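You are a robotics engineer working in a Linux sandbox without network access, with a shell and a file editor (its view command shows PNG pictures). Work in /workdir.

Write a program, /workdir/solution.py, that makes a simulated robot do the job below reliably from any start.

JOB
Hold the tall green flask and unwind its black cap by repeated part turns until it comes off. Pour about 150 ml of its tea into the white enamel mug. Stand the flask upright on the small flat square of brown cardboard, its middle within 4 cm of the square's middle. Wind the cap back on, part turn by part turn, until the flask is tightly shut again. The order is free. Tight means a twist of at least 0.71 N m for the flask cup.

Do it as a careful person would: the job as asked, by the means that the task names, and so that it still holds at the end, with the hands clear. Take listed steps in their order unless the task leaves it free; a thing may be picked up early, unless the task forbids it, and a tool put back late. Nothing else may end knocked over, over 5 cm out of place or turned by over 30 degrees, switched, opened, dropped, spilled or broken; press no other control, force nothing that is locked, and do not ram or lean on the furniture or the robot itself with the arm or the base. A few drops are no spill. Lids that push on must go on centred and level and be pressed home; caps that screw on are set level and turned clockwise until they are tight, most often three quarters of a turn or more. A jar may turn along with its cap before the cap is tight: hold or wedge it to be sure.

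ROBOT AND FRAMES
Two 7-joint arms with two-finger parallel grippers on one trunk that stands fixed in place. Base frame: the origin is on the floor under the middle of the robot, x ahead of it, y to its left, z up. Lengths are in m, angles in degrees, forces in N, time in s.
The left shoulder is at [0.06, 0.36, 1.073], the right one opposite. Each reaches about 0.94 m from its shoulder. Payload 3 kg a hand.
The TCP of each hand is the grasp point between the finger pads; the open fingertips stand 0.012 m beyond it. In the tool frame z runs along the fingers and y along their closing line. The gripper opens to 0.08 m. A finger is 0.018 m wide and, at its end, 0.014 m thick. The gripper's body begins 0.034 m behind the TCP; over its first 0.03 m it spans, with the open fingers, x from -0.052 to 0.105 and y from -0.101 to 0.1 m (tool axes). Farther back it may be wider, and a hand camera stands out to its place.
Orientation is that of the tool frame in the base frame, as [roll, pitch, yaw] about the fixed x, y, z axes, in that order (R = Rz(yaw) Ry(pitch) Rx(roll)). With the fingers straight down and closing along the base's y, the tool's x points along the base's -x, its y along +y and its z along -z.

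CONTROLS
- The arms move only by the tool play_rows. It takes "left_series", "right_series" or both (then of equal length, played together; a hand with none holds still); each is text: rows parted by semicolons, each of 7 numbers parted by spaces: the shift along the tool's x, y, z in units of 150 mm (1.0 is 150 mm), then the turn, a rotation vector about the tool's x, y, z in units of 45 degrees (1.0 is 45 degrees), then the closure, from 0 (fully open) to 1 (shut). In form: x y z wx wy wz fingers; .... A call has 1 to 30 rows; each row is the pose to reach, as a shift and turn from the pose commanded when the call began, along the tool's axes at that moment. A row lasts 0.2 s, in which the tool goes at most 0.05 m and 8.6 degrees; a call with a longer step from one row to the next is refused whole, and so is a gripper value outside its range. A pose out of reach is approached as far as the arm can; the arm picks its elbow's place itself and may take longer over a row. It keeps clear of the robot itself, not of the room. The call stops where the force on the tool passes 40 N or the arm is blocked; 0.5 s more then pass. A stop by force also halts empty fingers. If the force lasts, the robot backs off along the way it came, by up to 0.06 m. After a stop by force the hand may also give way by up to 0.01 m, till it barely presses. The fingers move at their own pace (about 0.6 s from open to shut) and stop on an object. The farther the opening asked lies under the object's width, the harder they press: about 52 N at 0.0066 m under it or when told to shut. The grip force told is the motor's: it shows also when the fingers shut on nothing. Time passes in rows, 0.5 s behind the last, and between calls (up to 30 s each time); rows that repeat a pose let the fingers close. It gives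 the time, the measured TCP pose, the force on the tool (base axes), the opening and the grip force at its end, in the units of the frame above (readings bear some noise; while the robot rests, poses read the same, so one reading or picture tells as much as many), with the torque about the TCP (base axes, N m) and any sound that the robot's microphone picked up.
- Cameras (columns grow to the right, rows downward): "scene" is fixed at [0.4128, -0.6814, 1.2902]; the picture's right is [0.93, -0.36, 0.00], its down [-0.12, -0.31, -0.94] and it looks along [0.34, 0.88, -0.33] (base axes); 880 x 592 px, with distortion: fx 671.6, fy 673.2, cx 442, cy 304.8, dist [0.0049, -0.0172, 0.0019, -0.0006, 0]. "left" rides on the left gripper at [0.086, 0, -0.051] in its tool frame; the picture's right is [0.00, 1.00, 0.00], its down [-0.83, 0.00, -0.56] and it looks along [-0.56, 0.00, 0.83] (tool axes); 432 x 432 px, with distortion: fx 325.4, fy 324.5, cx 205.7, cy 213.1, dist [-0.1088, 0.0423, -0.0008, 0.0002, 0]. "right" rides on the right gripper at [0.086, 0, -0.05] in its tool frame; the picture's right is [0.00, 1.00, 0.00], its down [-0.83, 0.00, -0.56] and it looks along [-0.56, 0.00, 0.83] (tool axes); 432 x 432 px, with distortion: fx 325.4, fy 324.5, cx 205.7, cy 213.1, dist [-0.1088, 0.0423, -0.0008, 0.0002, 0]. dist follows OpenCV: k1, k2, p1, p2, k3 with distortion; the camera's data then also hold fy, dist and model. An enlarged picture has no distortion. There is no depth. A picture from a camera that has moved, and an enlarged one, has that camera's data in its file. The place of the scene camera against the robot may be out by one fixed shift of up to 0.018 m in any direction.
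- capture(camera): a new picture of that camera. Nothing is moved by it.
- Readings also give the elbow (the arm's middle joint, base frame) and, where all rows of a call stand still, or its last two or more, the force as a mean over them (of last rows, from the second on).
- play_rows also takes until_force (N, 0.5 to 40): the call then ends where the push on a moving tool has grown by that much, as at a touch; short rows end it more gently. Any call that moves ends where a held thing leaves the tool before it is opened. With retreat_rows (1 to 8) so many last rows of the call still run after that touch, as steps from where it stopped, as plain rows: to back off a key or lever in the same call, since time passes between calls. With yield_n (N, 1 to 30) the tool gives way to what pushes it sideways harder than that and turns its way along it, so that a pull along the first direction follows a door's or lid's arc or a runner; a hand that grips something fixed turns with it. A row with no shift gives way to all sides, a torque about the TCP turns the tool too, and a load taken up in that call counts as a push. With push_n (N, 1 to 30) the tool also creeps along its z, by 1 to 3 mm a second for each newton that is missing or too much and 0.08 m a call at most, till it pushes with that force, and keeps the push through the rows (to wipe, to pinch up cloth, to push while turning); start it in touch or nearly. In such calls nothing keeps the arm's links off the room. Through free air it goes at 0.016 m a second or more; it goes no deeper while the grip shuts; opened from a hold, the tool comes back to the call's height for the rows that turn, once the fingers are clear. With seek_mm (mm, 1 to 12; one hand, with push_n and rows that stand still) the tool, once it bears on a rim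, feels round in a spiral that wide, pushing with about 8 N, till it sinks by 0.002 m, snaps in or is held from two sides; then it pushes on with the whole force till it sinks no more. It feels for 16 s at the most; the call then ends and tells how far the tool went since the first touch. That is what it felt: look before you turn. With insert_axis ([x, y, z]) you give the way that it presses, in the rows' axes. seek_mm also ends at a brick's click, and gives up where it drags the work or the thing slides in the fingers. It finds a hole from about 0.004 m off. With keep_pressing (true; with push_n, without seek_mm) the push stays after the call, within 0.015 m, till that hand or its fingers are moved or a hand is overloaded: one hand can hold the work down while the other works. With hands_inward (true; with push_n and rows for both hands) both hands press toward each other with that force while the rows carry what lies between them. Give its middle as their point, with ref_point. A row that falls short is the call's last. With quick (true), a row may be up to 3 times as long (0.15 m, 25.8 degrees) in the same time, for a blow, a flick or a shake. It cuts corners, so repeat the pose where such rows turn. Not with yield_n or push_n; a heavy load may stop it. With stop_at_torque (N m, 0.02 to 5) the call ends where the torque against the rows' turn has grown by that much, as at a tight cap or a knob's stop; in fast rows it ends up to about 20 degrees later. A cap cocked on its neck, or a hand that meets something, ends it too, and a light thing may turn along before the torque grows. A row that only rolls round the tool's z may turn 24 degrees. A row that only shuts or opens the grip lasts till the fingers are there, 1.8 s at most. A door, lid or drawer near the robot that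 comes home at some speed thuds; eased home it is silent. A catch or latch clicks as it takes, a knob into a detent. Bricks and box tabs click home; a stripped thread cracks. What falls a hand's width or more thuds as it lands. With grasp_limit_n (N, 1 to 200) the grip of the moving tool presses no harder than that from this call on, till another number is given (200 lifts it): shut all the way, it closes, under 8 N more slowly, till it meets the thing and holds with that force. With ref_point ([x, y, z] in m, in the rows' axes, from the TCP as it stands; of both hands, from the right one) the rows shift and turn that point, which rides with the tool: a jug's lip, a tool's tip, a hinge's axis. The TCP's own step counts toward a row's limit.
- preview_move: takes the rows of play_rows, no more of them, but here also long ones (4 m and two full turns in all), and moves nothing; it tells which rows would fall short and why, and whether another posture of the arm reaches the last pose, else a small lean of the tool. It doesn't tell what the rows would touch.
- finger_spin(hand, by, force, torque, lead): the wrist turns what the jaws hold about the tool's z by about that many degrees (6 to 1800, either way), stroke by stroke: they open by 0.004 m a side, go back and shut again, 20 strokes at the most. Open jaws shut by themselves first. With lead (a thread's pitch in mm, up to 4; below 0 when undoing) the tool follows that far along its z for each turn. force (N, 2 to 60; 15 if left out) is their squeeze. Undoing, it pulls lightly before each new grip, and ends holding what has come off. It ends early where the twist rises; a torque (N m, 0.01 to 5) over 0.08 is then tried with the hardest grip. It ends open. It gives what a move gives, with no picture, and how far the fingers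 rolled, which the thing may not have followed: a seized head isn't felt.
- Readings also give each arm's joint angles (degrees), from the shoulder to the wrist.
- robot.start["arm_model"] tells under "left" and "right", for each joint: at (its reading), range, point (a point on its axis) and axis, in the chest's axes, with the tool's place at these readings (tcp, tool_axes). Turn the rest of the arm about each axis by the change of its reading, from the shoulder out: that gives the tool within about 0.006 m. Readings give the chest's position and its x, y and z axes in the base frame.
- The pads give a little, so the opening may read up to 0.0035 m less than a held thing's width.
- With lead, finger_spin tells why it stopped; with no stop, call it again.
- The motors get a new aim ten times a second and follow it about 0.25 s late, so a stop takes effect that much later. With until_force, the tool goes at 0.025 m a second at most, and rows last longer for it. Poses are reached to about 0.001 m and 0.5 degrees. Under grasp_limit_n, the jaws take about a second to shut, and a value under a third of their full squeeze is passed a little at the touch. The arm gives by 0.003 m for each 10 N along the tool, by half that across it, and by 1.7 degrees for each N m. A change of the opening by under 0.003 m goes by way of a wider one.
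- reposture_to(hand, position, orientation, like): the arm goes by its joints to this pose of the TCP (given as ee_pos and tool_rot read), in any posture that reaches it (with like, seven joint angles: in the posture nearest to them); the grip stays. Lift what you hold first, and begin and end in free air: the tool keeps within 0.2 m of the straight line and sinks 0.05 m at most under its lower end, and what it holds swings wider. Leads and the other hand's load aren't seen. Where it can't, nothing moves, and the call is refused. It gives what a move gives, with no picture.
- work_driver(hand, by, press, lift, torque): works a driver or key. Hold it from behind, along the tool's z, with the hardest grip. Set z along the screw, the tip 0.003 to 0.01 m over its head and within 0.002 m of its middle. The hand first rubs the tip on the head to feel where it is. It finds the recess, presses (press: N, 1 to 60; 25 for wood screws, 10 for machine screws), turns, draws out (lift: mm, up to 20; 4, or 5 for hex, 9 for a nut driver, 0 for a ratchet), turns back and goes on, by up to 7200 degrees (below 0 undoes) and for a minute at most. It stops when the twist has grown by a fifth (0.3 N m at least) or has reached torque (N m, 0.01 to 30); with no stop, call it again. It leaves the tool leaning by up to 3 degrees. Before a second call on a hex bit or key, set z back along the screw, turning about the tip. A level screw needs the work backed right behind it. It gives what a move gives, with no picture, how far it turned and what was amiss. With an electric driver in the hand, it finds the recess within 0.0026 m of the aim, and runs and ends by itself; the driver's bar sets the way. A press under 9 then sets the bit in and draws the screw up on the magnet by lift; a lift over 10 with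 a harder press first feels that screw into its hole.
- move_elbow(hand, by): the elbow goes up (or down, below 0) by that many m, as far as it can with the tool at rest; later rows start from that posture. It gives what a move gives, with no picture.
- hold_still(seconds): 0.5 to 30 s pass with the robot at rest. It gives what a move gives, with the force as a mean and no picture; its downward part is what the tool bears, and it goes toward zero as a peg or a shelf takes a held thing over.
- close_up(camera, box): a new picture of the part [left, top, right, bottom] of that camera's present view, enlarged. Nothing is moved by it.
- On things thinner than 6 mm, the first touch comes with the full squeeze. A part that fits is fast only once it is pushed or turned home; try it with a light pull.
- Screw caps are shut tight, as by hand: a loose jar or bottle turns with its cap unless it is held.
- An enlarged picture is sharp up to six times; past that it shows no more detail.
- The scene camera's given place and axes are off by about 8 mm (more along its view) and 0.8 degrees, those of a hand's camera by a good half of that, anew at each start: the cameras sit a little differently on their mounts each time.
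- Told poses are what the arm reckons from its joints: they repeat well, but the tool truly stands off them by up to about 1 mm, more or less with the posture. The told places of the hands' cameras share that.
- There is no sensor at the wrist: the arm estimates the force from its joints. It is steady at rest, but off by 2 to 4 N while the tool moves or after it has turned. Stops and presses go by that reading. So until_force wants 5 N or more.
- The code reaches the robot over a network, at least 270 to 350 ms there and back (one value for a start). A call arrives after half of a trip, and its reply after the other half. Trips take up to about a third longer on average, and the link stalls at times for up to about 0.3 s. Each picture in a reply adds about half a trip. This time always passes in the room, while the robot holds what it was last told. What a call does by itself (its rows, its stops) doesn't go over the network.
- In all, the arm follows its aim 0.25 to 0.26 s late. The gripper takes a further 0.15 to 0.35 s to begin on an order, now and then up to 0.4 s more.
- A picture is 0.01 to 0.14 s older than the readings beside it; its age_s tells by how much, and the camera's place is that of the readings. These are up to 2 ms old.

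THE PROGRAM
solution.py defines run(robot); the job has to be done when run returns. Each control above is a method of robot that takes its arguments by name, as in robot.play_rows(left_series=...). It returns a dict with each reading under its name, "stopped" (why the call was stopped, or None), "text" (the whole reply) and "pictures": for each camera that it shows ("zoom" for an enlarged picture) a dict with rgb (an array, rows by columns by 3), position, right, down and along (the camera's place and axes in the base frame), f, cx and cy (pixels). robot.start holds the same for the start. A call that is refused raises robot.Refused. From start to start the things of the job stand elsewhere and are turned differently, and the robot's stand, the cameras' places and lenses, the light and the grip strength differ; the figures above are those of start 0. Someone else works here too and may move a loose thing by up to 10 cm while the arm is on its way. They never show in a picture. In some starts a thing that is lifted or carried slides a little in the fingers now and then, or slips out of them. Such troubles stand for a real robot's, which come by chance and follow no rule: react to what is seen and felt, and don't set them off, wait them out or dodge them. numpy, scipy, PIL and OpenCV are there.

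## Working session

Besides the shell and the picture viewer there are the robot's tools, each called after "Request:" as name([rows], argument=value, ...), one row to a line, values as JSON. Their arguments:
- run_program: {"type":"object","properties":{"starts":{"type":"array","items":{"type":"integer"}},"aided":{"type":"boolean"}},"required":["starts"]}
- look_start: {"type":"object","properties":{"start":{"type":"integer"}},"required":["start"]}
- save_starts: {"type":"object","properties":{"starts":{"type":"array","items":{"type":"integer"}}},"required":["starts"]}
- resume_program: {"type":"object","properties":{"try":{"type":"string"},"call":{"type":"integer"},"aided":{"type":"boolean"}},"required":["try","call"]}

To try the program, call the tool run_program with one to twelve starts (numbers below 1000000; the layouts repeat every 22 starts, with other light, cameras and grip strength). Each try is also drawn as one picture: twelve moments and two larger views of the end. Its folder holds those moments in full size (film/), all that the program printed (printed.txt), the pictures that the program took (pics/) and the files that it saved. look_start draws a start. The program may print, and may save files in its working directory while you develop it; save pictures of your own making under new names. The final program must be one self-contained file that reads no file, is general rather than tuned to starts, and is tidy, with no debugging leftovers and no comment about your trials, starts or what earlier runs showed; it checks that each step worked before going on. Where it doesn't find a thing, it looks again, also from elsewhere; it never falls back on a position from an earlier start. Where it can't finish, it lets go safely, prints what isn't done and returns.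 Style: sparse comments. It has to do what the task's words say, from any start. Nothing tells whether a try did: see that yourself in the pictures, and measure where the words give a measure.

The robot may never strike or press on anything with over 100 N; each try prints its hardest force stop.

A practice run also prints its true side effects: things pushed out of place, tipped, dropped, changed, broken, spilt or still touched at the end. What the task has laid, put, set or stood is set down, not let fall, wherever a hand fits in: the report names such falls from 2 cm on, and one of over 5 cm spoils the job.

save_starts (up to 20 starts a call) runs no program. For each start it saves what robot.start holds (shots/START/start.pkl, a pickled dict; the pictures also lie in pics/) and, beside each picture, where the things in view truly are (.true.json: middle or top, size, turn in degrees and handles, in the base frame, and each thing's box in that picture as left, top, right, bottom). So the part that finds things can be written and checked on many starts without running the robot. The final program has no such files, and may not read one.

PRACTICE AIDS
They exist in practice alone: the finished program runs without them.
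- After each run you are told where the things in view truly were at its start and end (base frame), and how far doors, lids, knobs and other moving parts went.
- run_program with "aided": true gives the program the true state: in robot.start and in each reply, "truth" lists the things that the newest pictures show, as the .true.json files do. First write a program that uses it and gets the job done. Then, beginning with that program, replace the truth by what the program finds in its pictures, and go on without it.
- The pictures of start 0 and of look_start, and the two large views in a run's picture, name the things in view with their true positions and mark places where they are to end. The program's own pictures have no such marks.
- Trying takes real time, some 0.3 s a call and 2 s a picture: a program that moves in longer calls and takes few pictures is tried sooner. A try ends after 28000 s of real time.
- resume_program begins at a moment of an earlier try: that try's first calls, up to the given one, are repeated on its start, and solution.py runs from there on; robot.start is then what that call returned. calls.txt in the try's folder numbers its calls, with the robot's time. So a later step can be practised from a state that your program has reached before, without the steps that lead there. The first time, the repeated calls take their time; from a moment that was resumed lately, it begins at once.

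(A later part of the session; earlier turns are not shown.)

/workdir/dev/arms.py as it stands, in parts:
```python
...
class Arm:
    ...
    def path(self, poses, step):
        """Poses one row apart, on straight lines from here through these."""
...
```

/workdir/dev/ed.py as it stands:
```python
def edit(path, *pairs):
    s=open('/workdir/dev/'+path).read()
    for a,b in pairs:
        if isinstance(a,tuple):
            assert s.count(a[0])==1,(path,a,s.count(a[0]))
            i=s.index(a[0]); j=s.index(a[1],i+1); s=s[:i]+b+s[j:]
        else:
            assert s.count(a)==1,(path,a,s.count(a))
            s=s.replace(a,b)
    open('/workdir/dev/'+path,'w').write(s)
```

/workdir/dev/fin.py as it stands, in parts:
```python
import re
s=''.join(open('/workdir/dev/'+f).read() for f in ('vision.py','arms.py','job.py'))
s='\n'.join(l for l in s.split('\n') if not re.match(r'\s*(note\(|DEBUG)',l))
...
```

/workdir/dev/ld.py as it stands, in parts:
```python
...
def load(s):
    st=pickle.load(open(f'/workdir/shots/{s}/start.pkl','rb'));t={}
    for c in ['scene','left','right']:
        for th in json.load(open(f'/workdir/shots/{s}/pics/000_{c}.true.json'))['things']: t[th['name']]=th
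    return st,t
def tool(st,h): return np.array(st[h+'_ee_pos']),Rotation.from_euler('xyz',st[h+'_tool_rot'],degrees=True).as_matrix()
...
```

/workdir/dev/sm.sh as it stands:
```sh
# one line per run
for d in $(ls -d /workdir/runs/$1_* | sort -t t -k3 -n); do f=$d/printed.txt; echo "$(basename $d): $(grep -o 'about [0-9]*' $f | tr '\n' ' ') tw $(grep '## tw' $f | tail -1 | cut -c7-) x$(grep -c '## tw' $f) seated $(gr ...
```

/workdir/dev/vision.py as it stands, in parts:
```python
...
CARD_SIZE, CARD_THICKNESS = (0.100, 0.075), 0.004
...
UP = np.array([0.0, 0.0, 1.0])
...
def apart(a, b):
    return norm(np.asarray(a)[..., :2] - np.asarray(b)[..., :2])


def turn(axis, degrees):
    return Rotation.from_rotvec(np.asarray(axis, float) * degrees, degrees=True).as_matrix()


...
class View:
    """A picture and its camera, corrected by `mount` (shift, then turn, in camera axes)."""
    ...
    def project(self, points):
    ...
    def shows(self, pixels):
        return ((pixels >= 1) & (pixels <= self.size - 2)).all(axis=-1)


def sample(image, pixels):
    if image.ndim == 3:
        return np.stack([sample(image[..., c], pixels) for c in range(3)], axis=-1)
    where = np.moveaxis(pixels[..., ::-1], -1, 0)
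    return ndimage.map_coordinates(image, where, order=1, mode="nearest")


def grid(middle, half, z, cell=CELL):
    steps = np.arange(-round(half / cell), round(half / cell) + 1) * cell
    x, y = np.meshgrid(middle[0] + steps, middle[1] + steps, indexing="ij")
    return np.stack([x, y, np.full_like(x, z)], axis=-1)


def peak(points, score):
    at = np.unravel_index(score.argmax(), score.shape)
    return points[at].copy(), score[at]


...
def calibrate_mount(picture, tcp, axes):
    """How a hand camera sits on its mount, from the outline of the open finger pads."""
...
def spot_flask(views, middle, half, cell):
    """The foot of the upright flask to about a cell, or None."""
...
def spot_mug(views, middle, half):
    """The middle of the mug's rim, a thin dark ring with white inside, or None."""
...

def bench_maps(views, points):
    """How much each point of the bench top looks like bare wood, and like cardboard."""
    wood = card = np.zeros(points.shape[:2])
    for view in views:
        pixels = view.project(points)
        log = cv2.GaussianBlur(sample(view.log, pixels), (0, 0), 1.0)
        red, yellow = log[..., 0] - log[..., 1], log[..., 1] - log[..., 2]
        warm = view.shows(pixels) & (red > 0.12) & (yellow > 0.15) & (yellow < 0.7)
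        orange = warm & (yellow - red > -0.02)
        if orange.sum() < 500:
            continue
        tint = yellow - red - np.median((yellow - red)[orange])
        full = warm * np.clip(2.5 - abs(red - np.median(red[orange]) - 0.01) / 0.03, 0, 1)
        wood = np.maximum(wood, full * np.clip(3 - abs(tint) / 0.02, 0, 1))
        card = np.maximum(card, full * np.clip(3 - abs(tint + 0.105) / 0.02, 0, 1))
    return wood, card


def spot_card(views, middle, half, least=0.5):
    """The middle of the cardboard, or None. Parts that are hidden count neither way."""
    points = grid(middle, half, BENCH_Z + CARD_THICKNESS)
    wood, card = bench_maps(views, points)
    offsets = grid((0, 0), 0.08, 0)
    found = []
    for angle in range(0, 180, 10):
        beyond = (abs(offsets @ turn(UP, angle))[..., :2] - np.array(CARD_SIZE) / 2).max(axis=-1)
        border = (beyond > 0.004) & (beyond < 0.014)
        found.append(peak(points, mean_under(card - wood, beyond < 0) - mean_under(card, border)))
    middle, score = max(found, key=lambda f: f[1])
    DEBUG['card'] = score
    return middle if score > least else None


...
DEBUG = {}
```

```bash
cd /workdir; sh dev/sm.sh 031; head -c 3500 runs/031_start1001/printed.txt; ls runs/031_start1001/pics | head -8
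```

```text
031_start1001:  tw  x0 seated  4 ## SETBACK survey the flask, the mug or the cardboard is not to be see|1 Not done: the tea is not poured.|1 Not done: the flask is not on the cardboard.|
031_start5237: about 157  tw 1.33 x4 seated 0.0489 -0.0009  
031_start20411: about 154  tw 1.24 x11 seated -0.0004  
031_start77002: about 147  tw 1.16 x7 seated -0.0009  
031_start130555: about 152  tw 1.24 x9 seated -0.0003  1 ## SETBACK pour the flask slid in the fingers|
031_start250013: about 145  tw 1.15 x4 seated 0.021  
031_start333338: about 152  tw 1.17 x8 seated 0.0001  
031_start471119: about 147  tw 1.15 x7 seated -0.0014  
031_start600600: about 150  tw 1.22 x2 seated -0.0002  
031_start712345: about 159  tw 1.23 x5 seated 0.0161  
031_start845210: about 157  tw 1.22 x6 seated -0.0002  
031_start999001: about 150  tw 1.29 x8 seated -0.0013  
      TRUE vacuum flask [0.557, -0.5, 0.926] 99.0 0 
      TRUE enamel mug [0.48, -0.599, 0.841] -45.0 1 
      TRUE cardboard scrap [0.448, -0.393, 0.802] 156.0 0 
      TRUE flask cup [0.557, -0.5, 1.032] 99.0 0 
## STEP survey None None None
1 play_ro  R t3.0 [0.4273,-0.5226,1.2154] [179.7,-0.2,144.9] F[1.1,1.1,0.7] T[-0.24,0.02,0.06] gap 0.0800 0 q[-21,-28,-3,126,-1,83,12]
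      TRUE lot card [0.467, -0.679, 0.8] -135.0 0 
2 capture {'camera': 'right'}
3 play_ro  L t6.4 [0.4821,-0.131,1.247] [-179.9,-0.3,144.9] F[-0.4,2.8,-0.8] T[-0.31,0.02,0.11] gap 0.0800 0 q[43,20,9,66,-3,95,16]
4 capture {'camera': 'left'}
5 play_ro  L t10.1 [0.4822,0.049,1.2466] [-179.4,-0.1,179.8] F[-1.2,0.2,0.1] T[0.03,-0.15,0.05] gap 0.0800 0 q[34,-6,2,100,1,86,36]
6 capture {'camera': 'left'}
7 play_ro  R t14.4 [0.4272,-0.391,1.215] [-179.5,-0.2,-159.8] F[-1.2,0.2,1.0] T[-0.08,-0.17,0.08] gap 0.0800 0 q[-4,-34,0,130,-1,84,-24]
8 capture {'camera': 'right'}
survey: the flask, the mug or the cardboard is not to be seen
## SETBACK survey the flask, the mug or the cardboard is not to be seen
9 play_ro  L t17.5 [0.4822,0.0486,1.2468] [-179.6,-0.1,179.6] F[-0.4,0.7,-0.1] T[-0.02,0.03,0.12] gap 0.0800 0 q[34,-6,2,100,1,86,36]
10 repostu  L t19.0 [0.4819,-0.051,1.2469] [-179.8,-0.2,179.7] F[-1.8,-0.1,-1.3] T[-0.06,-0.17,0.04] gap 0.0800 0 q[38,6,7,85,0,89,44]
## STEP survey [ 0.55 -0.5   0.8 ] [ 0.468 -0.588  0.879] None
11 play_ro  R t23.0 [0.4273,-0.5219,1.2152] [179.7,-0.3,145.2] F[0.6,0.3,0.1] T[-0.2,-0.01,-0.12] gap 0.0800 0 q[-20,-28,-3,126,-1,83,12]
12 capture {'camera': 'right'}
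13 play_ro  L t27.0 [0.4825,-0.1308,1.2461] [179.9,-0.4,144.8] F[0.4,0.1,-1.3] T[0.02,0.17,0.09] gap 0.0800 0 q[40,20,12,66,-4,95,16]
14 capture {'camera': 'left'}
15 play_ro  L t31.2 [0.481,0.0488,1.2469] [-179.7,-0.2,180.0] F[-0.7,-0.3,-0.8] T[0.06,-0.11,0.12] gap 0.0800 0 q[31,-6,5,100,1,86,36]
16 capture {'camera': 'left'}
17 play_ro  R t36.0 [0.427,-0.3917,1.2158] [180.0,0.2,-159.7] F[-1.2,-0.8,-0.1] T[0.11,-0.02,-0.05] gap 0.0800 0 q[-3,-34,-1,130,-1,84,-25]
18 capture {'camera': 'right'}
survey: the flask, the mug or the cardboard is not to be seen
## SETBACK survey the flask, the mug or the cardboard is not to be seen
19 play_ro  L t39.6 [0.481,0.0486,1.2472] [-179.9,-0.2,179.8] F[-1.2,0.4,-0.7] T[-0.11,-0.11,0.09] gap 0.0800 0 q[31,-6,5,100,1,86,36]
20 repostu  L t41.2 [0.4826,-0.0511,1.2466] [179.9,-0.2,179.8] F[0.0,2.1,-0.7] T[-0.12,0.15,0.05] gap 0.0800 0 q[35,6,10,85,-1,89,45]
## STEP survey [ 0.55 -0.5   0.8 ] [ 0.468 -0.588  0.879] None
21 play_ro  R t45.8 [0.4276,-0.522,1.2153] [-179.8,-0.2,144.8] F[0.9,0.1,0.8] T[-0.19,0.09,-0.04] gap 0.0800 0 q[-20,-28,-3,126,-2,83,13]
22 capture {'camera': 'right'}
23 play_ro  L t50.3 [0.4824,-0.1317,1.2469] [-179.9,-0.3,145.0] F[0.7,1.3,-0.2] T[-0.17,0.09,-0.03] gap 0.0800 0 q[42,20,10,66,-3,95,16]
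24 capture {'camera': 'left'}
25 play_ro  L t55.1 [0.4822,0.0496,1.2463] [-179.7,-0.3,179.9] F[-0.9,0.0,-1.3] T[-0.07,0.04,0.07] gap 0.0800 0 q[33,-6,3,100,1,86,36]
26 capture {'camera': 'left'}
27 play_ro  R t60.7 [0.4269,-0.3919,1.2158] [180.0,0.2,-160.0] F[0.1,-1.6,0.5] T[0.21,-0.13,0.14] gap 0.0800 0 q[-4,-34,0,130,0,84,-25]
28 capture {'camera': 'right'}
survey: the flask, the mug or the cardboard is not to be seen
## SETBACK survey the flask, the mug or the cardboard is not to be seen
29 play_ro  L t64.5 [0.4823,0.0493,1.2464] [-179.8,-0.3,179.8] F[-0.5,1.0,-0.9] T[-0.22,0.18,0.1] gap 0.0800 0 q[33,-6,3,100,1,86,36]
30 repostu  L000_left.json
000_left.png
000_right.json
000_right.png
000_scene.json
000_scene.png
002_right.json
002_right.png
```

Request:
save_starts(starts=[1001])

```text
shots/1001: start.pkl, pics/000_scene.true.json, pics/000_right.true.json, pics/000_left.true.json
```

```bash
cd /workdir; rm -f pics/a.png; P=runs/031_start1001/pics; python3 dev/mont.py pics/a.png 3 432 $P/000_left.png $P/000_right.png $P/000_scene.png $P/002_right.png $P/004_left.png $P/008_right.png; cat dev/ld.py; cat dev/t_det.py; cat dev/mont.py
```

```text
(1506, 864)
import pickle,json,numpy as np
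from scipy.spatial.transform import Rotation
np.set_printoptions(precision=2,suppress=True,linewidth=200)
def load(s):
    st=pickle.load(open(f'/workdir/shots/{s}/start.pkl','rb'));t={}
    for c in ['scene','left','right']:
        for th in json.load(open(f'/workdir/shots/{s}/pics/000_{c}.true.json'))['things']: t[th['name']]=th
    return st,t
def tool(st,h): return np.array(st[h+'_ee_pos']),Rotation.from_euler('xyz',st[h+'_tool_rot'],degrees=True).as_matrix()
from PIL import Image
def pic(path):
    path='/workdir/runs/'+path.replace('/','/pics/')
    d=json.load(open(path+'.json'));d['rgb']=np.array(Image.open(path+'.png').convert('RGB'));return d
import re,glob,os
def shots(run,cam):
    "captures of a hand camera in a run: (name, picture, tcp, axes, inhand truth)"
    names=sorted(os.path.basename(p)[:-4] for p in glob.glob(f'/workdir/runs/{run}/pics/*_{cam}.png'))[1:]
    out=[];pose=None;tr=None
    for l in open(f'/workdir/runs/{run}/printed.txt'):
        m=re.search(r' %s t[\d.]+ (\[.*?\]) (\[.*?\])'%cam[0].upper(),l)
        if m: pose=np.array(eval(m[1])),Rotation.from_euler('xyz',eval(m[2]),degrees=True).as_matrix()
        if ('TRUE vacuum' if cam=='right' else 'TRUE flask cup') in l: tr=l.strip()[10:]
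        if re.match(r"\d+ capture {'camera': '%s'"%cam,l):
            n=names[len(out)];out.append((n,pic(f'{run}/{n}'),*(pose or (None,None)),tr))
    return out
from vision import *
from ld import *
import time,sys
M=[]
for s in range(40):
    st,t=load(s);t0=time.time()
    cal={h:calibrate_mount(st['pictures'][h],*tool(st,h)) for h in('left','right')}
    M+=[c[0] for c in cal.values()]
    V=[View(st['pictures'][h],cal[h][0]) for h in cal];S=View(st['pictures']['scene'])
    t1=time.time();f=spot_flask(V+[S],(0.65,-0.15),0.7,0.01);t2=time.time()
    m=spot_mug(V,f,0.4);t3=time.time();c,cs=spot_card(V,f,0.45);t4=time.time()
    e=lambda p,n:None if p is None else ((p[:2]-t[n]['centre'][:2])*1000).round()
    print(s,[round(float(c_[1]),2) for c_ in cal.values()],'F',e(f,'vacuum flask'),*[e(fit_flask(v,f),'vacuum flask') for v in V],'M',e(m,'enamel mug'),DEBUG['mug'],'C',e(c,'cardboard scrap'),round(cs,2),np.diff([t0,t1,t2,t3,t4]) if s==0 else '')
print(np.mean(M,0)*[1e3,1e3,1e3,1,1,1],np.std(M,0)*[1e3,1e3,1e3,1,1,1])
import sys,glob
from PIL import Image,ImageDraw
out=sys.argv[1]; cols=int(sys.argv[2]); h=int(sys.argv[3]); fs=[]
for a in sys.argv[4:]: fs+=sorted(glob.glob(a))
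ims=[Image.open(f).convert('RGB') for f in fs]
ims=[i.resize((round(i.width*h/i.height),h),Image.LANCZOS) for i in ims]
for i,f in zip(ims,fs): ImageDraw.Draw(i).text((3,3),'/'.join(p for p in f.split('/')[-3:] if p not in('pics','runs','film')),fill=(255,255,0))
rows=[ims[i:i+cols] for i in range(0,len(ims),cols)]
W=Image.new('RGB',(max(sum(i.width for i in r) for r in rows),h*len(rows)))
for y,r in enumerate(rows):
    x=0
    for i in r: W.paste(i,(x,y*h)); x+=i.width
W.save(out); print(W.size)
```

View /workdir/pics/a.png

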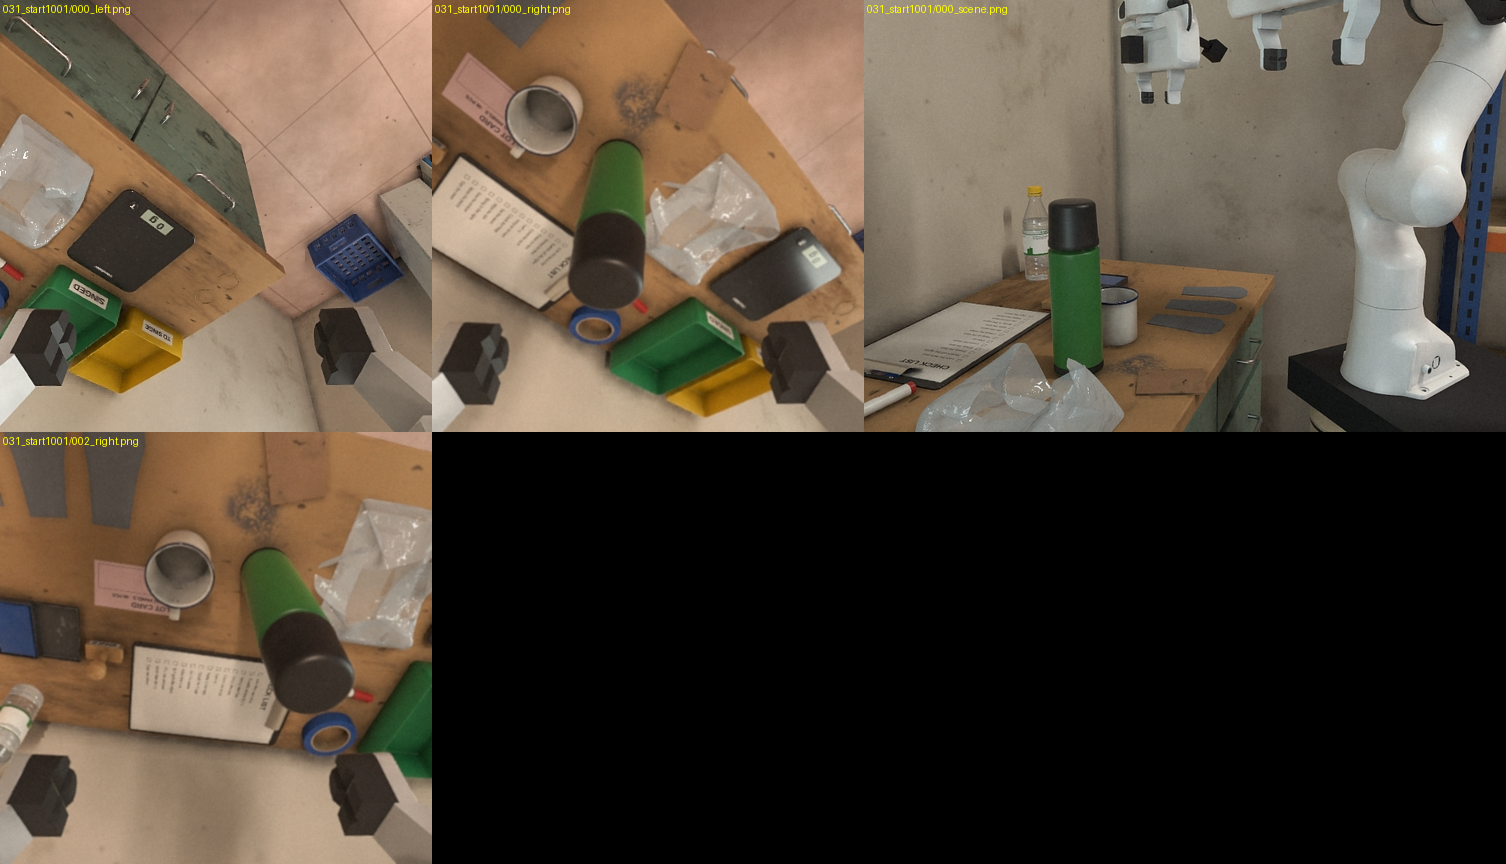

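Request:
save_starts(starts=[2000,2001,2002,2003,2004,2005,2006,2007,2008,2009,2010,2011,2012,2013,2014,2015,2016,2017,2018,2019])

```text
shots/2000: start.pkl, pics/000_scene.true.json, pics/000_right.true.json, pics/000_left.true.json
shots/2001: start.pkl, pics/000_scene.true.json, pics/000_right.true.json, pics/000_left.true.json
shots/2002: start.pkl, pics/000_scene.true.json, pics/000_right.true.json, pics/000_left.true.json
shots/2003: start.pkl, pics/000_scene.true.json, pics/000_right.true.json, pics/000_left.true.json
shots/2004: start.pkl, pics/000_scene.true.json, pics/000_right.true.json, pics/000_left.true.json
shots/2005: start.pkl, pics/000_scene.true.json, pics/000_right.true.json, pics/000_left.true.json
shots/2006: start.pkl, pics/000_scene.true.json, pics/000_right.true.json, pics/000_left.true.json
shots/2007: start.pkl, pics/000_scene.true.json, pics/000_right.true.json, pics/000_left.true.json
shots/2008: start.pkl, pics/000_scene.true.json, pics/000_right.true.json, pics/000_left.true.json
shots/2009: start.pkl, pics/000_scene.true.json, pics/000_right.true.json, pics/000_left.true.json
shots/2010: start.pkl, pics/000_scene.true.json, pics/000_right.true.json, pics/000_left.true.json
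shots/2011: start.pkl, pics/000_scene.true.json, pics/000_right.true.json, pics/000_left.true.json
shots/2012: start.pkl, pics/000_scene.true.json, pics/000_right.true.json, pics/000_left.true.json
shots/2013: start.pkl, pics/000_scene.true.json, pics/000_right.true.json, pics/000_left.true.json
shots/2014: start.pkl, pics/000_scene.true.json, pics/000_right.true.json, pics/000_left.true.json
shots/2015: start.pkl, pics/000_scene.true.json, pics/000_right.true.json, pics/000_left.true.json
shots/2016: start.pkl, pics/000_scene.true.json, pics/000_right.true.json, pics/000_left.true.json
shots/2017: start.pkl, pics/000_scene.true.json, pics/000_right.true.json, pics/000_left.true.json
shots/2018: start.pkl, pics/000_scene.true.json, pics/000_right.true.json, pics/000_left.true.json
shots/2019: start.pkl, pics/000_scene.true.json, pics/000_right.true.json, pics/000_left.true.json
```

Request:
save_starts(starts=[2020,2021,2022,2023,2024,2025,2026,2027,2028,2029,2030,2031,2032,2033,2034,2035,2036,2037,2038,2039])

```text
shots/2020: start.pkl, pics/000_scene.true.json, pics/000_right.true.json, pics/000_left.true.json
shots/2021: start.pkl, pics/000_scene.true.json, pics/000_right.true.json, pics/000_left.true.json
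shots/2022: start.pkl, pics/000_scene.true.json, pics/000_right.true.json, pics/000_left.true.json
shots/2023: start.pkl, pics/000_scene.true.json, pics/000_right.true.json, pics/000_left.true.json
shots/2024: start.pkl, pics/000_scene.true.json, pics/000_right.true.json, pics/000_left.true.json
shots/2025: start.pkl, pics/000_scene.true.json, pics/000_right.true.json, pics/000_left.true.json
shots/2026: start.pkl, pics/000_scene.true.json, pics/000_right.true.json, pics/000_left.true.json
shots/2027: start.pkl, pics/000_scene.true.json, pics/000_right.true.json, pics/000_left.true.json
shots/2028: start.pkl, pics/000_scene.true.json, pics/000_right.true.json, pics/000_left.true.json
shots/2029: start.pkl, pics/000_scene.true.json, pics/000_right.true.json, pics/000_left.true.json
shots/2030: start.pkl, pics/000_scene.true.json, pics/000_right.true.json, pics/000_left.true.json
shots/2031: start.pkl, pics/000_scene.true.json, pics/000_right.true.json, pics/000_left.true.json
shots/2032: start.pkl, pics/000_scene.true.json, pics/000_right.true.json, pics/000_left.true.json
shots/2033: start.pkl, pics/000_scene.true.json, pics/000_right.true.json, pics/000_left.true.json
shots/2034: start.pkl, pics/000_scene.true.json, pics/000_right.true.json, pics/000_left.true.json
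shots/2035: start.pkl, pics/000_scene.true.json, pics/000_right.true.json, pics/000_left.true.json
shots/2036: start.pkl, pics/000_scene.true.json, pics/000_right.true.json, pics/000_left.true.json
shots/2037: start.pkl, pics/000_scene.true.json, pics/000_right.true.json, pics/000_left.true.json
shots/2038: start.pkl, pics/000_scene.true.json, pics/000_right.true.json, pics/000_left.true.json
shots/2039: start.pkl, pics/000_scene.true.json, pics/000_right.true.json, pics/000_left.true.json
```

Request:
save_starts(starts=[2040,2041,2042,2043,2044,2045,2046,2047,2048,2049,2050,2051,2052,2053,2054,2055,2056,2057,2058,2059])

```text
shots/2040: start.pkl, pics/000_scene.true.json, pics/000_right.true.json, pics/000_left.true.json
shots/2041: start.pkl, pics/000_scene.true.json, pics/000_right.true.json, pics/000_left.true.json
shots/2042: start.pkl, pics/000_scene.true.json, pics/000_right.true.json, pics/000_left.true.json
shots/2043: start.pkl, pics/000_scene.true.json, pics/000_right.true.json, pics/000_left.true.json
shots/2044: start.pkl, pics/000_scene.true.json, pics/000_right.true.json, pics/000_left.true.json
shots/2045: start.pkl, pics/000_scene.true.json, pics/000_right.true.json, pics/000_left.true.json
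shots/2046: start.pkl, pics/000_scene.true.json, pics/000_right.true.json, pics/000_left.true.json
shots/2047: start.pkl, pics/000_scene.true.json, pics/000_right.true.json, pics/000_left.true.json
shots/2048: start.pkl, pics/000_scene.true.json, pics/000_right.true.json, pics/000_left.true.json
shots/2049: start.pkl, pics/000_scene.true.json, pics/000_right.true.json, pics/000_left.true.json
shots/2050: start.pkl, pics/000_scene.true.json, pics/000_right.true.json, pics/000_left.true.json
shots/2051: start.pkl, pics/000_scene.true.json, pics/000_right.true.json, pics/000_left.true.json
shots/2052: start.pkl, pics/000_scene.true.json, pics/000_right.true.json, pics/000_left.true.json
shots/2053: start.pkl, pics/000_scene.true.json, pics/000_right.true.json, pics/000_left.true.json
shots/2054: start.pkl, pics/000_scene.true.json, pics/000_right.true.json, pics/000_left.true.json
shots/2055: start.pkl, pics/000_scene.true.json, pics/000_right.true.json, pics/000_left.true.json
shots/2056: start.pkl, pics/000_scene.true.json, pics/000_right.true.json, pics/000_left.true.json
shots/2057: start.pkl, pics/000_scene.true.json, pics/000_right.true.json, pics/000_left.true.json
shots/2058: start.pkl, pics/000_scene.true.json, pics/000_right.true.json, pics/000_left.true.json
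shots/2059: start.pkl, pics/000_scene.true.json, pics/000_right.true.json, pics/000_left.true.json
```

Request:
save_starts(starts=[2060,2061,2062,2063,2064,2065,2066,2067,2068,2069,2070,2071,2072,2073,2074,2075,2076,2077,2078,2079])

```text
shots/2060: start.pkl, pics/000_scene.true.json, pics/000_right.true.json, pics/000_left.true.json
shots/2061: start.pkl, pics/000_scene.true.json, pics/000_right.true.json, pics/000_left.true.json
shots/2062: start.pkl, pics/000_scene.true.json, pics/000_right.true.json, pics/000_left.true.json
shots/2063: start.pkl, pics/000_scene.true.json, pics/000_right.true.json, pics/000_left.true.json
shots/2064: start.pkl, pics/000_scene.true.json, pics/000_right.true.json, pics/000_left.true.json
shots/2065: start.pkl, pics/000_scene.true.json, pics/000_right.true.json, pics/000_left.true.json
shots/2066: start.pkl, pics/000_scene.true.json, pics/000_right.true.json, pics/000_left.true.json
shots/2067: start.pkl, pics/000_scene.true.json, pics/000_right.true.json, pics/000_left.true.json
shots/2068: start.pkl, pics/000_scene.true.json, pics/000_right.true.json, pics/000_left.true.json
shots/2069: start.pkl, pics/000_scene.true.json, pics/000_right.true.json, pics/000_left.true.json
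shots/2070: start.pkl, pics/000_scene.true.json, pics/000_right.true.json, pics/000_left.true.json
shots/2071: start.pkl, pics/000_scene.true.json, pics/000_right.true.json, pics/000_left.true.json
shots/2072: start.pkl, pics/000_scene.true.json, pics/000_right.true.json, pics/000_left.true.json
shots/2073: start.pkl, pics/000_scene.true.json, pics/000_right.true.json, pics/000_left.true.json
shots/2074: start.pkl, pics/000_scene.true.json, pics/000_right.true.json, pics/000_left.true.json
shots/2075: start.pkl, pics/000_scene.true.json, pics/000_right.true.json, pics/000_left.true.json
shots/2076: start.pkl, pics/000_scene.true.json, pics/000_right.true.json, pics/000_left.true.json
shots/2077: start.pkl, pics/000_scene.true.json, pics/000_right.true.json, pics/000_left.true.json
shots/2078: start.pkl, pics/000_scene.true.json, pics/000_right.true.json, pics/000_left.true.json
shots/2079: start.pkl, pics/000_scene.true.json, pics/000_right.true.json, pics/000_left.true.json
```

Request:
save_starts(starts=[2080,2081,2082,2083,2084,2085,2086,2087,2088,2089,2090,2091,2092,2093,2094,2095,2096,2097,2098,2099])

```text
shots/2080: start.pkl, pics/000_scene.true.json, pics/000_right.true.json, pics/000_left.true.json
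shots/2081: start.pkl, pics/000_scene.true.json, pics/000_right.true.json, pics/000_left.true.json
shots/2082: start.pkl, pics/000_scene.true.json, pics/000_right.true.json, pics/000_left.true.json
shots/2083: start.pkl, pics/000_scene.true.json, pics/000_right.true.json, pics/000_left.true.json
shots/2084: start.pkl, pics/000_scene.true.json, pics/000_right.true.json, pics/000_left.true.json
shots/2085: start.pkl, pics/000_scene.true.json, pics/000_right.true.json, pics/000_left.true.json
shots/2086: start.pkl, pics/000_scene.true.json, pics/000_right.true.json, pics/000_left.true.json
shots/2087: start.pkl, pics/000_scene.true.json, pics/000_right.true.json, pics/000_left.true.json
shots/2088: start.pkl, pics/000_scene.true.json, pics/000_right.true.json, pics/000_left.true.json
shots/2089: start.pkl, pics/000_scene.true.json, pics/000_right.true.json, pics/000_left.true.json
shots/2090: start.pkl, pics/000_scene.true.json, pics/000_right.true.json, pics/000_left.true.json
shots/2091: start.pkl, pics/000_scene.true.json, pics/000_right.true.json, pics/000_left.true.json
shots/2092: start.pkl, pics/000_scene.true.json, pics/000_right.true.json, pics/000_left.true.json
shots/2093: start.pkl, pics/000_scene.true.json, pics/000_right.true.json, pics/000_left.true.json
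shots/2094: start.pkl, pics/000_scene.true.json, pics/000_right.true.json, pics/000_left.true.json
shots/2095: start.pkl, pics/000_scene.true.json, pics/000_right.true.json, pics/000_left.true.json
shots/2096: start.pkl, pics/000_scene.true.json, pics/000_right.true.json, pics/000_left.true.json
shots/2097: start.pkl, pics/000_scene.true.json, pics/000_right.true.json, pics/000_left.true.json
shots/2098: start.pkl, pics/000_scene.true.json, pics/000_right.true.json, pics/000_left.true.json
shots/2099: start.pkl, pics/000_scene.true.json, pics/000_right.true.json, pics/000_left.true.json
```

Request:
save_starts(starts=[2101,2110,2123,2132,2145,2154,2167,2176,2189,2198,2211,2220,2233,2242,2255,2264,2277,2286,2299,2308])

```text
shots/2101: start.pkl, pics/000_scene.true.json, pics/000_right.true.json, pics/000_left.true.json
shots/2110: start.pkl, pics/000_scene.true.json, pics/000_right.true.json, pics/000_left.true.json
shots/2123: start.pkl, pics/000_scene.true.json, pics/000_right.true.json, pics/000_left.true.json
shots/2132: start.pkl, pics/000_scene.true.json, pics/000_right.true.json, pics/000_left.true.json
shots/2145: start.pkl, pics/000_scene.true.json, pics/000_right.true.json, pics/000_left.true.json
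shots/2154: start.pkl, pics/000_scene.true.json, pics/000_right.true.json, pics/000_left.true.json
shots/2167: start.pkl, pics/000_scene.true.json, pics/000_right.true.json, pics/000_left.true.json
shots/2176: start.pkl, pics/000_scene.true.json, pics/000_right.true.json, pics/000_left.true.json
shots/2189: start.pkl, pics/000_scene.true.json, pics/000_right.true.json, pics/000_left.true.json
shots/2198: start.pkl, pics/000_scene.true.json, pics/000_right.true.json, pics/000_left.true.json
shots/2211: start.pkl, pics/000_scene.true.json, pics/000_right.true.json, pics/000_left.true.json
shots/2220: start.pkl, pics/000_scene.true.json, pics/000_right.true.json, pics/000_left.true.json
shots/2233: start.pkl, pics/000_scene.true.json, pics/000_right.true.json, pics/000_left.true.json
shots/2242: start.pkl, pics/000_scene.true.json, pics/000_right.true.json, pics/000_left.true.json
shots/2255: start.pkl, pics/000_scene.true.json, pics/000_right.true.json, pics/000_left.true.json
shots/2264: start.pkl, pics/000_scene.true.json, pics/000_right.true.json, pics/000_left.true.json
shots/2277: start.pkl, pics/000_scene.true.json, pics/000_right.true.json, pics/000_left.true.json
shots/2286: start.pkl, pics/000_scene.true.json, pics/000_right.true.json, pics/000_left.true.json
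shots/2299: start.pkl, pics/000_scene.true.json, pics/000_right.true.json, pics/000_left.true.json
shots/2308: start.pkl, pics/000_scene.true.json, pics/000_right.true.json, pics/000_left.true.json
```

```bash
cd /workdir/dev; nproc; cat > t20.py <<'E'
import os; os.environ['OMP_NUM_THREADS']='1'; os.environ['OPENBLAS_NUM_THREADS']='1'
from vision import *
from ld import *
import sys
from multiprocessing import Pool
cv2.setNumThreads(1)
def one(s):
    st,t=load(s)
    cf=f'/workdir/shots/{s}/cal.pkl'
    if os.path.exists(cf) and 'cal' not in sys.argv: cal=pickle.load(open(cf,'rb'))
    else:
        cal={h:calibrate_mount(st['pictures'][h],*tool(st,h)) for h in('left','right')}; pickle.dump(cal,open(cf,'wb'))
    V=[View(st['pictures'][h],cal[h][0]) for h in cal];S=View(st['pictures']['scene'])
    f=spot_flask(V+[S],(0.65,-0.15),0.7,0.01)
    ff=np.r_[t['vacuum flask']['centre'][:2],0.8] if f is None else f
    m=spot_mug(V,ff,0.33);c=spot_card(V,ff,0.4)
    e=lambda p,n:999 if p is None else round(1000*apart(p,t[n]['centre']))
    return s,min(c_[1] for c_ in cal.values()),e(f,'vacuum flask'),e(m,'enamel mug'),max(DEBUG['mug']),e(c,'cardboard scrap'),DEBUG['card']
if __name__=='__main__':
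    S=sorted(int(d) for d in os.listdir('/workdir/shots'))
    R=np.array(Pool(4).map(one,S))
    print('start cal flask mug score card score'); print(np.percentile(R,[0,5,50,95,100],axis=0))
    print(R[(R[:,1]<0.75)|(R[:,2]>25)|(R[:,3]>28)|(R[:,4]<0.6)|(R[:,5]>15)|(R[:,6]<0.65)])
E
time python3 t20.py
```

```text
2
start cal flask mug score card score
[[   0.      0.6     1.      5.      0.44    0.      0.02]
 [   8.      0.75    2.     11.      0.55    1.      0.56]
 [2039.      0.94    7.     15.      0.75    3.      0.84]
 [2220.      1.     20.     21.      0.89    9.      0.9 ]
 [2308.      1.     42.    999.      0.96  999.      0.95]]
[[   9.      0.88    4.    999.      0.44    6.      0.84]
 [  31.      0.93    8.    999.      0.44    4.      0.83]
 [1001.      1.      3.     16.      0.65  999.      0.47]
 [2009.      0.97    6.     15.      0.59  999.      0.23]
 [2010.      0.88    4.     17.      0.59    2.      0.84]
 [2011.      0.98    4.     17.      0.77  999.      0.02]
 [2016.      0.98    5.     16.      0.59    3.      0.83]
 [2019.      0.96    1.     13.      0.59    1.      0.87]
 [2025.      0.9    28.     12.      0.77    4.      0.87]
 [2029.      0.6     9.     19.      0.77    2.      0.56]
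 [2031.      0.88    9.     22.      0.83    2.      0.51]
 [2033.      0.94    8.     13.      0.55    6.      0.81]
 [2034.      1.      2.     10.      0.75    5.      0.61]
 [2037.      1.      4.     11.      0.83  999.      0.09]
 [2060.      0.74    8.     15.      0.64    1.      0.78]
 [2063.      0.96    1.    999.      0.49    9.      0.73]
 [2066.      1.     42.     16.      0.59    1.      0.86]
 [2074.      0.83    5.     17.      0.89    4.      0.58]
 [2076.      1.     26.     19.      0.72  999.      0.28]
 [2077.      0.94    4.     15.      0.53    2.      0.79]
 [2082.      0.85    5.     15.      0.51    1.      0.84]
 [2084.      0.9    10.     13.      0.81  999.      0.49]
 [2087.      1.     15.    999.      0.44    9.      0.84]
 [2088.      1.     26.     20.      0.5     7.      0.83]
 [2089.      1.      3.     13.      0.53    2.      0.83]
 [2090.      0.94    4.     19.      0.83    4.      0.51]
 [2094.      1.      6.     13.      0.58    3.      0.84]
 [2099.      0.9    13.     19.      0.55    5.      0.81]
 [2211.      1.      7.     11.      0.58   10.      0.89]]
real	1m43.748s
user	3m9.745s
sys	0m13.560s
```

```bash
cd /workdir/dev; cat > t21.py <<'E'
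from vision import *
from ld import *
S=sorted(int(d) for d in os.listdir('/workdir/shots'))
R=[]
for s in S:
    st,t=load(s); cal=pickle.load(open(f'/workdir/shots/{s}/cal.pkl','rb'))
    c=np.array(t['cardboard scrap']['centre']);c[2]=0.804; yaw=t['cardboard scrap']['yaw']
    for k,h in enumerate(cal):
        v=View(st['pictures'][h],cal[h][0])
        P=grid(c,0.09,0.804); px=v.project(P); ok=v.shows(px); log=cv2.GaussianBlur(sample(v.log,px),(0,0),1.0)
        b=(abs((P-c)@turn(UP,yaw))[...,:2]-np.array(CARD_SIZE)/2).max(-1)
        red,yel=log[...,0]-log[...,1],log[...,1]-log[...,2]
        a=ok&(b<-0.005); w=ok&(b>0.008)&(b<0.03)&(yel>0.2)&(red>0.1)
        if a.sum()<400 or w.sum()<200: continue
        P=grid(c,0.4,0.804); px=v.project(P); ok2=v.shows(px); l2=cv2.GaussianBlur(sample(v.log,px),(0,0),1.0)
        r2,y2=l2[...,0]-l2[...,1],l2[...,1]-l2[...,2]
        warm=ok2&(r2>0.12)&(y2>0.15)&(y2<0.7); o=warm&(y2-r2>-0.02)
        m=np.median
        R.append([s,k,m(red[w]),m(yel[w]),m(log[w][:,1]),m(red[a])-m(red[w]),m(yel[a])-m(yel[w]),m(log[a][:,1])-m(log[w][:,1]),m(r2[o])-m(red[w]),m(y2[o])-m(yel[w]),a.sum()])
R=np.array(R);np.set_printoptions(precision=3)
print('s cam woodred woodyel woodG | dred dyel dG | gred gyel n')
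print(np.percentile(R,[0,2,16,50,84,98,100],axis=0))
print(R[np.isin(R[:,0],[1001,2009,2011,2029,2031,2034,2037,2074,2076,2084,2090])])
E
python3 t21.py; cd ..; rm -f pics/a.png; python3 dev/mont.py pics/a.png 4 360 $(for s in 2009 2011 2037 2076 2084 2031 2090 2029; do echo shots/$s/pics/000_right.png; done)
```

```text
s cam woodred woodyel woodG | dred dyel dG | gred gyel n
[[   0.       0.       0.165    0.218    4.427   -0.157   -0.275   -1.368   -0.109   -0.059  406.   ]
 [   2.32     0.       0.21     0.283    4.534   -0.128   -0.235   -0.942   -0.01    -0.017  468.64 ]
 [  24.       0.       0.248    0.322    4.645    0.01    -0.076   -0.128   -0.002   -0.006 1455.   ]
 [2035.       1.       0.283    0.352    4.773    0.018   -0.073   -0.1      0.006   -0.    1461.   ]
 [2085.44     1.       0.313    0.39     4.907    0.025   -0.068   -0.067    0.015    0.005 1463.   ]
 [2250.84     1.       0.348    0.419    5.018    0.034   -0.055   -0.021    0.025    0.017 1467.   ]
 [2308.       1.       0.361    0.447    5.12     0.04    -0.034   -0.005    0.044    0.041 1467.   ]]
[[1001.       1.       0.311    0.409    4.816    0.02    -0.074   -0.096   -0.001   -0.015 1461.   ]
 [2009.       0.       0.165    0.342    4.949    0.016   -0.069   -0.119    0.012   -0.001 1083.   ]
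 [2009.       1.       0.28     0.385    4.936    0.013   -0.076   -0.111    0.016   -0.003 1455.   ]
 [2011.       0.       0.299    0.218    4.817    0.015   -0.076   -0.11    -0.109    0.014 1461.   ]
 [2029.       0.       0.289    0.352    4.811    0.029   -0.067   -0.133    0.005   -0.001 1245.   ]
 [2029.       1.       0.227    0.311    4.796    0.012   -0.076   -0.053    0.008    0.001 1459.   ]
 [2031.       0.       0.233    0.314    4.988    0.012   -0.065   -0.131    0.005   -0.    1455.   ]
 [2031.       1.       0.229    0.317    4.987    0.011   -0.067   -0.128    0.013    0.004 1455.   ]
 [2034.       0.       0.259    0.38     4.707    0.031   -0.052   -0.072    0.014    0.01  1260.   ]
 [2034.       1.       0.281    0.389    4.931    0.023   -0.071   -0.122    0.021   -0.001 1461.   ]
 [2037.       0.       0.297    0.359    4.973    0.03    -0.034   -0.056    0.013    0.025  621.   ]
 [2037.       1.       0.264    0.351    5.057    0.013   -0.066   -0.101    0.017    0.002 1455.   ]
 [2074.       0.       0.353    0.42     4.81     0.025   -0.077   -0.138    0.006   -0.007 1463.   ]
 [2074.       1.       0.321    0.411    4.886    0.026   -0.071   -0.126    0.01    -0.004 1463.   ]
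 [2076.       1.       0.277    0.385    5.       0.01    -0.066   -0.047    0.011    0.004 1463.   ]
 [2084.       0.       0.328    0.334    4.562    0.005   -0.068   -0.121   -0.001    0.003 1461.   ]
 [2084.       1.       0.308    0.316    4.813    0.014   -0.064   -0.105    0.01     0.011 1461.   ]
 [2090.       0.       0.27     0.369    4.822    0.029   -0.064   -0.076    0.009    0.004  985.   ]
 [2090.       1.       0.228    0.328    5.12     0.021   -0.063   -0.108    0.021    0.007 1463.   ]]
(1440, 720)
```

View /workdir/pics/a.png

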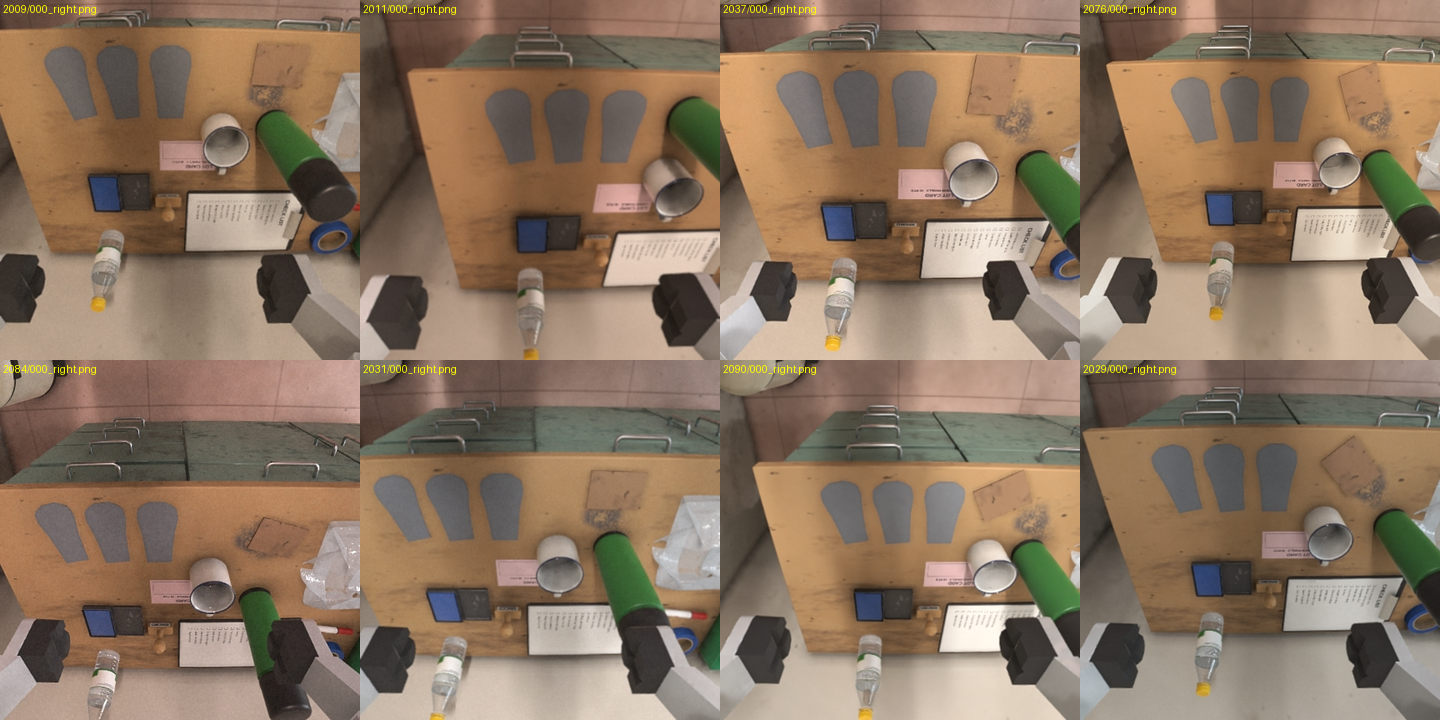

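```bash
cd /workdir/dev; python3 - <<'E'
from ed import edit
edit('vision.py',(("def bench_maps(views, points):","def spot_card("),'''def wood_colour(colours, weights):
    """The commonest warm colour (red over green, green over blue), or None."""
    red, yellow = colours[..., 0], colours[..., 1]
    warm = (weights > 0) & (red > 0.1) & (yellow > 0.17) & (red + yellow > 0.44) & (yellow < 0.7)
    if warm.sum() < 500:
        return None
    counts = np.histogram2d(red[warm], yellow[warm], 200, [[0, 1], [0, 1]], weights=(weights * yellow)[warm])[0]
    return peak(grid((0.5, 0.5), 0.5, 0, 0.005)[..., :2] + 0.0025, ndimage.gaussian_filter(counts, 3))[0]


def bench_maps(views, points):
    """How much each point of the bench top looks like bare wood, and like cardboard."""
    wood = card = np.zeros(points.shape[:2])
    near = np.exp(-(apart(points, points.mean(axis=(0, 1))) / 0.3) ** 2)
    for view in views:
        pixels = view.project(points)
        colours = -np.diff(cv2.GaussianBlur(sample(view.log, pixels), (0, 0), 1.0))
        usual = wood_colour(colours, near * view.shows(pixels))
        DEBUG['wood'] = usual
        if usual is not None:
            red, yellow = np.moveaxis(colours - usual, -1, 0)
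            full = view.shows(pixels) * np.clip(2.5 - abs(red - 0.005) / 0.03, 0, 1)
            wood = np.maximum(wood, full * np.clip(2.75 - abs(yellow - red) / 0.02, 0, 1))
            card = np.maximum(card, full * np.clip(2.75 - abs(yellow - red + 0.092) / 0.02, 0, 1))
    return wood, card


'''))
E
time python3 t20.py
```

```text
start cal flask mug score card score
[[   0.      0.6     1.      5.      0.44    0.      0.45]
 [   8.      0.75    2.     11.      0.55    1.      0.75]
 [2039.      0.94    7.     15.      0.75    2.      0.86]
 [2220.      1.     20.     21.      0.89    7.      0.94]
 [2308.      1.     42.    999.      0.96  999.      0.96]]
[[   9.      0.88    4.    999.      0.44    7.      0.83]
 [  16.      0.88   11.      9.      0.7     2.      0.62]
 [  31.      0.93    8.    999.      0.44    2.      0.82]
 [2009.      0.97    6.     15.      0.59    2.      0.84]
 [2010.      0.88    4.     17.      0.59    2.      0.83]
 [2016.      0.98    5.     16.      0.59    5.      0.76]
 [2019.      0.96    1.     13.      0.59    1.      0.92]
 [2025.      0.9    28.     12.      0.77    4.      0.91]
 [2029.      0.6     9.     19.      0.77    4.      0.54]
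 [2033.      0.94    8.     13.      0.55    4.      0.75]
 [2060.      0.74    8.     15.      0.64    1.      0.87]
 [2063.      0.96    1.    999.      0.49    9.      0.94]
 [2066.      1.     42.     16.      0.59    2.      0.89]
 [2076.      1.     26.     19.      0.72    4.      0.84]
 [2077.      0.94    4.     15.      0.53    2.      0.85]
 [2082.      0.85    5.     15.      0.51    1.      0.87]
 [2084.      0.9    10.     13.      0.81  999.      0.45]
 [2087.      1.     15.    999.      0.44   11.      0.8 ]
 [2088.      1.     26.     20.      0.5     8.      0.86]
 [2089.      1.      3.     13.      0.53    2.      0.89]
 [2094.      1.      6.     13.      0.58    3.      0.94]
 [2099.      0.9    13.     19.      0.55    6.      0.81]
 [2211.      1.      7.     11.      0.58   10.      0.9 ]]
real	1m19.781s
user	2m29.363s
sys	0m6.884s
```

```bash
cd /workdir/dev; cat > t22.py <<'E'
from vision import *
from ld import *
import sys
rows=[]
for s in map(int,sys.argv[1:]):
    st,t=load(s); cal=pickle.load(open(f'/workdir/shots/{s}/cal.pkl','rb'))
    f=np.r_[t['vacuum flask']['centre'][:2],0.8]; P=grid(f,0.4,0.804); row=[]
    for h in cal:
        v=View(st['pictures'][h],cal[h][0]); w,c=bench_maps([v],P); print(s,h,DEBUG['wood'],cal[h][0]*[1e3,1e3,1e3,1,1,1],cal[h][1])
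        px=v.project(P); row+=[sample(v.rgb,px)*v.shows(px)[...,None],np.dstack([c,w,0*w])*255]
    rows.append(np.hstack([r[40:300,50:350] for r in row]))
Image.fromarray(np.vstack(rows).astype(np.uint8)).save('/workdir/pics/b.png')
E
rm -f ../pics/b.png; python3 t22.py 16 2029 2084
```

```text
16 left [0.3  0.37] [ 1.    0.3  -2.19  0.   -0.03  0.17] 0.875
16 right [0.31 0.37] [-1.28 -2.07  5.09  0.12  0.07  0.23] 0.9375
2029 left [0.3  0.36] [  8.61   1.86 -11.6    0.02  -0.07  -0.31] 0.6041666666666666
2029 right [0.23 0.31] [ 2.96 -1.12 -1.66 -0.05 -0.01  0.18] 1.0
2084 left [0.33 0.34] [ 1.65 -0.38  4.25  1.74  0.04 -0.07] 1.0
2084 right [0.32 0.33] [ 5.65  0.06 -3.93  0.04 -1.81  0.87] 0.8958333333333334
```

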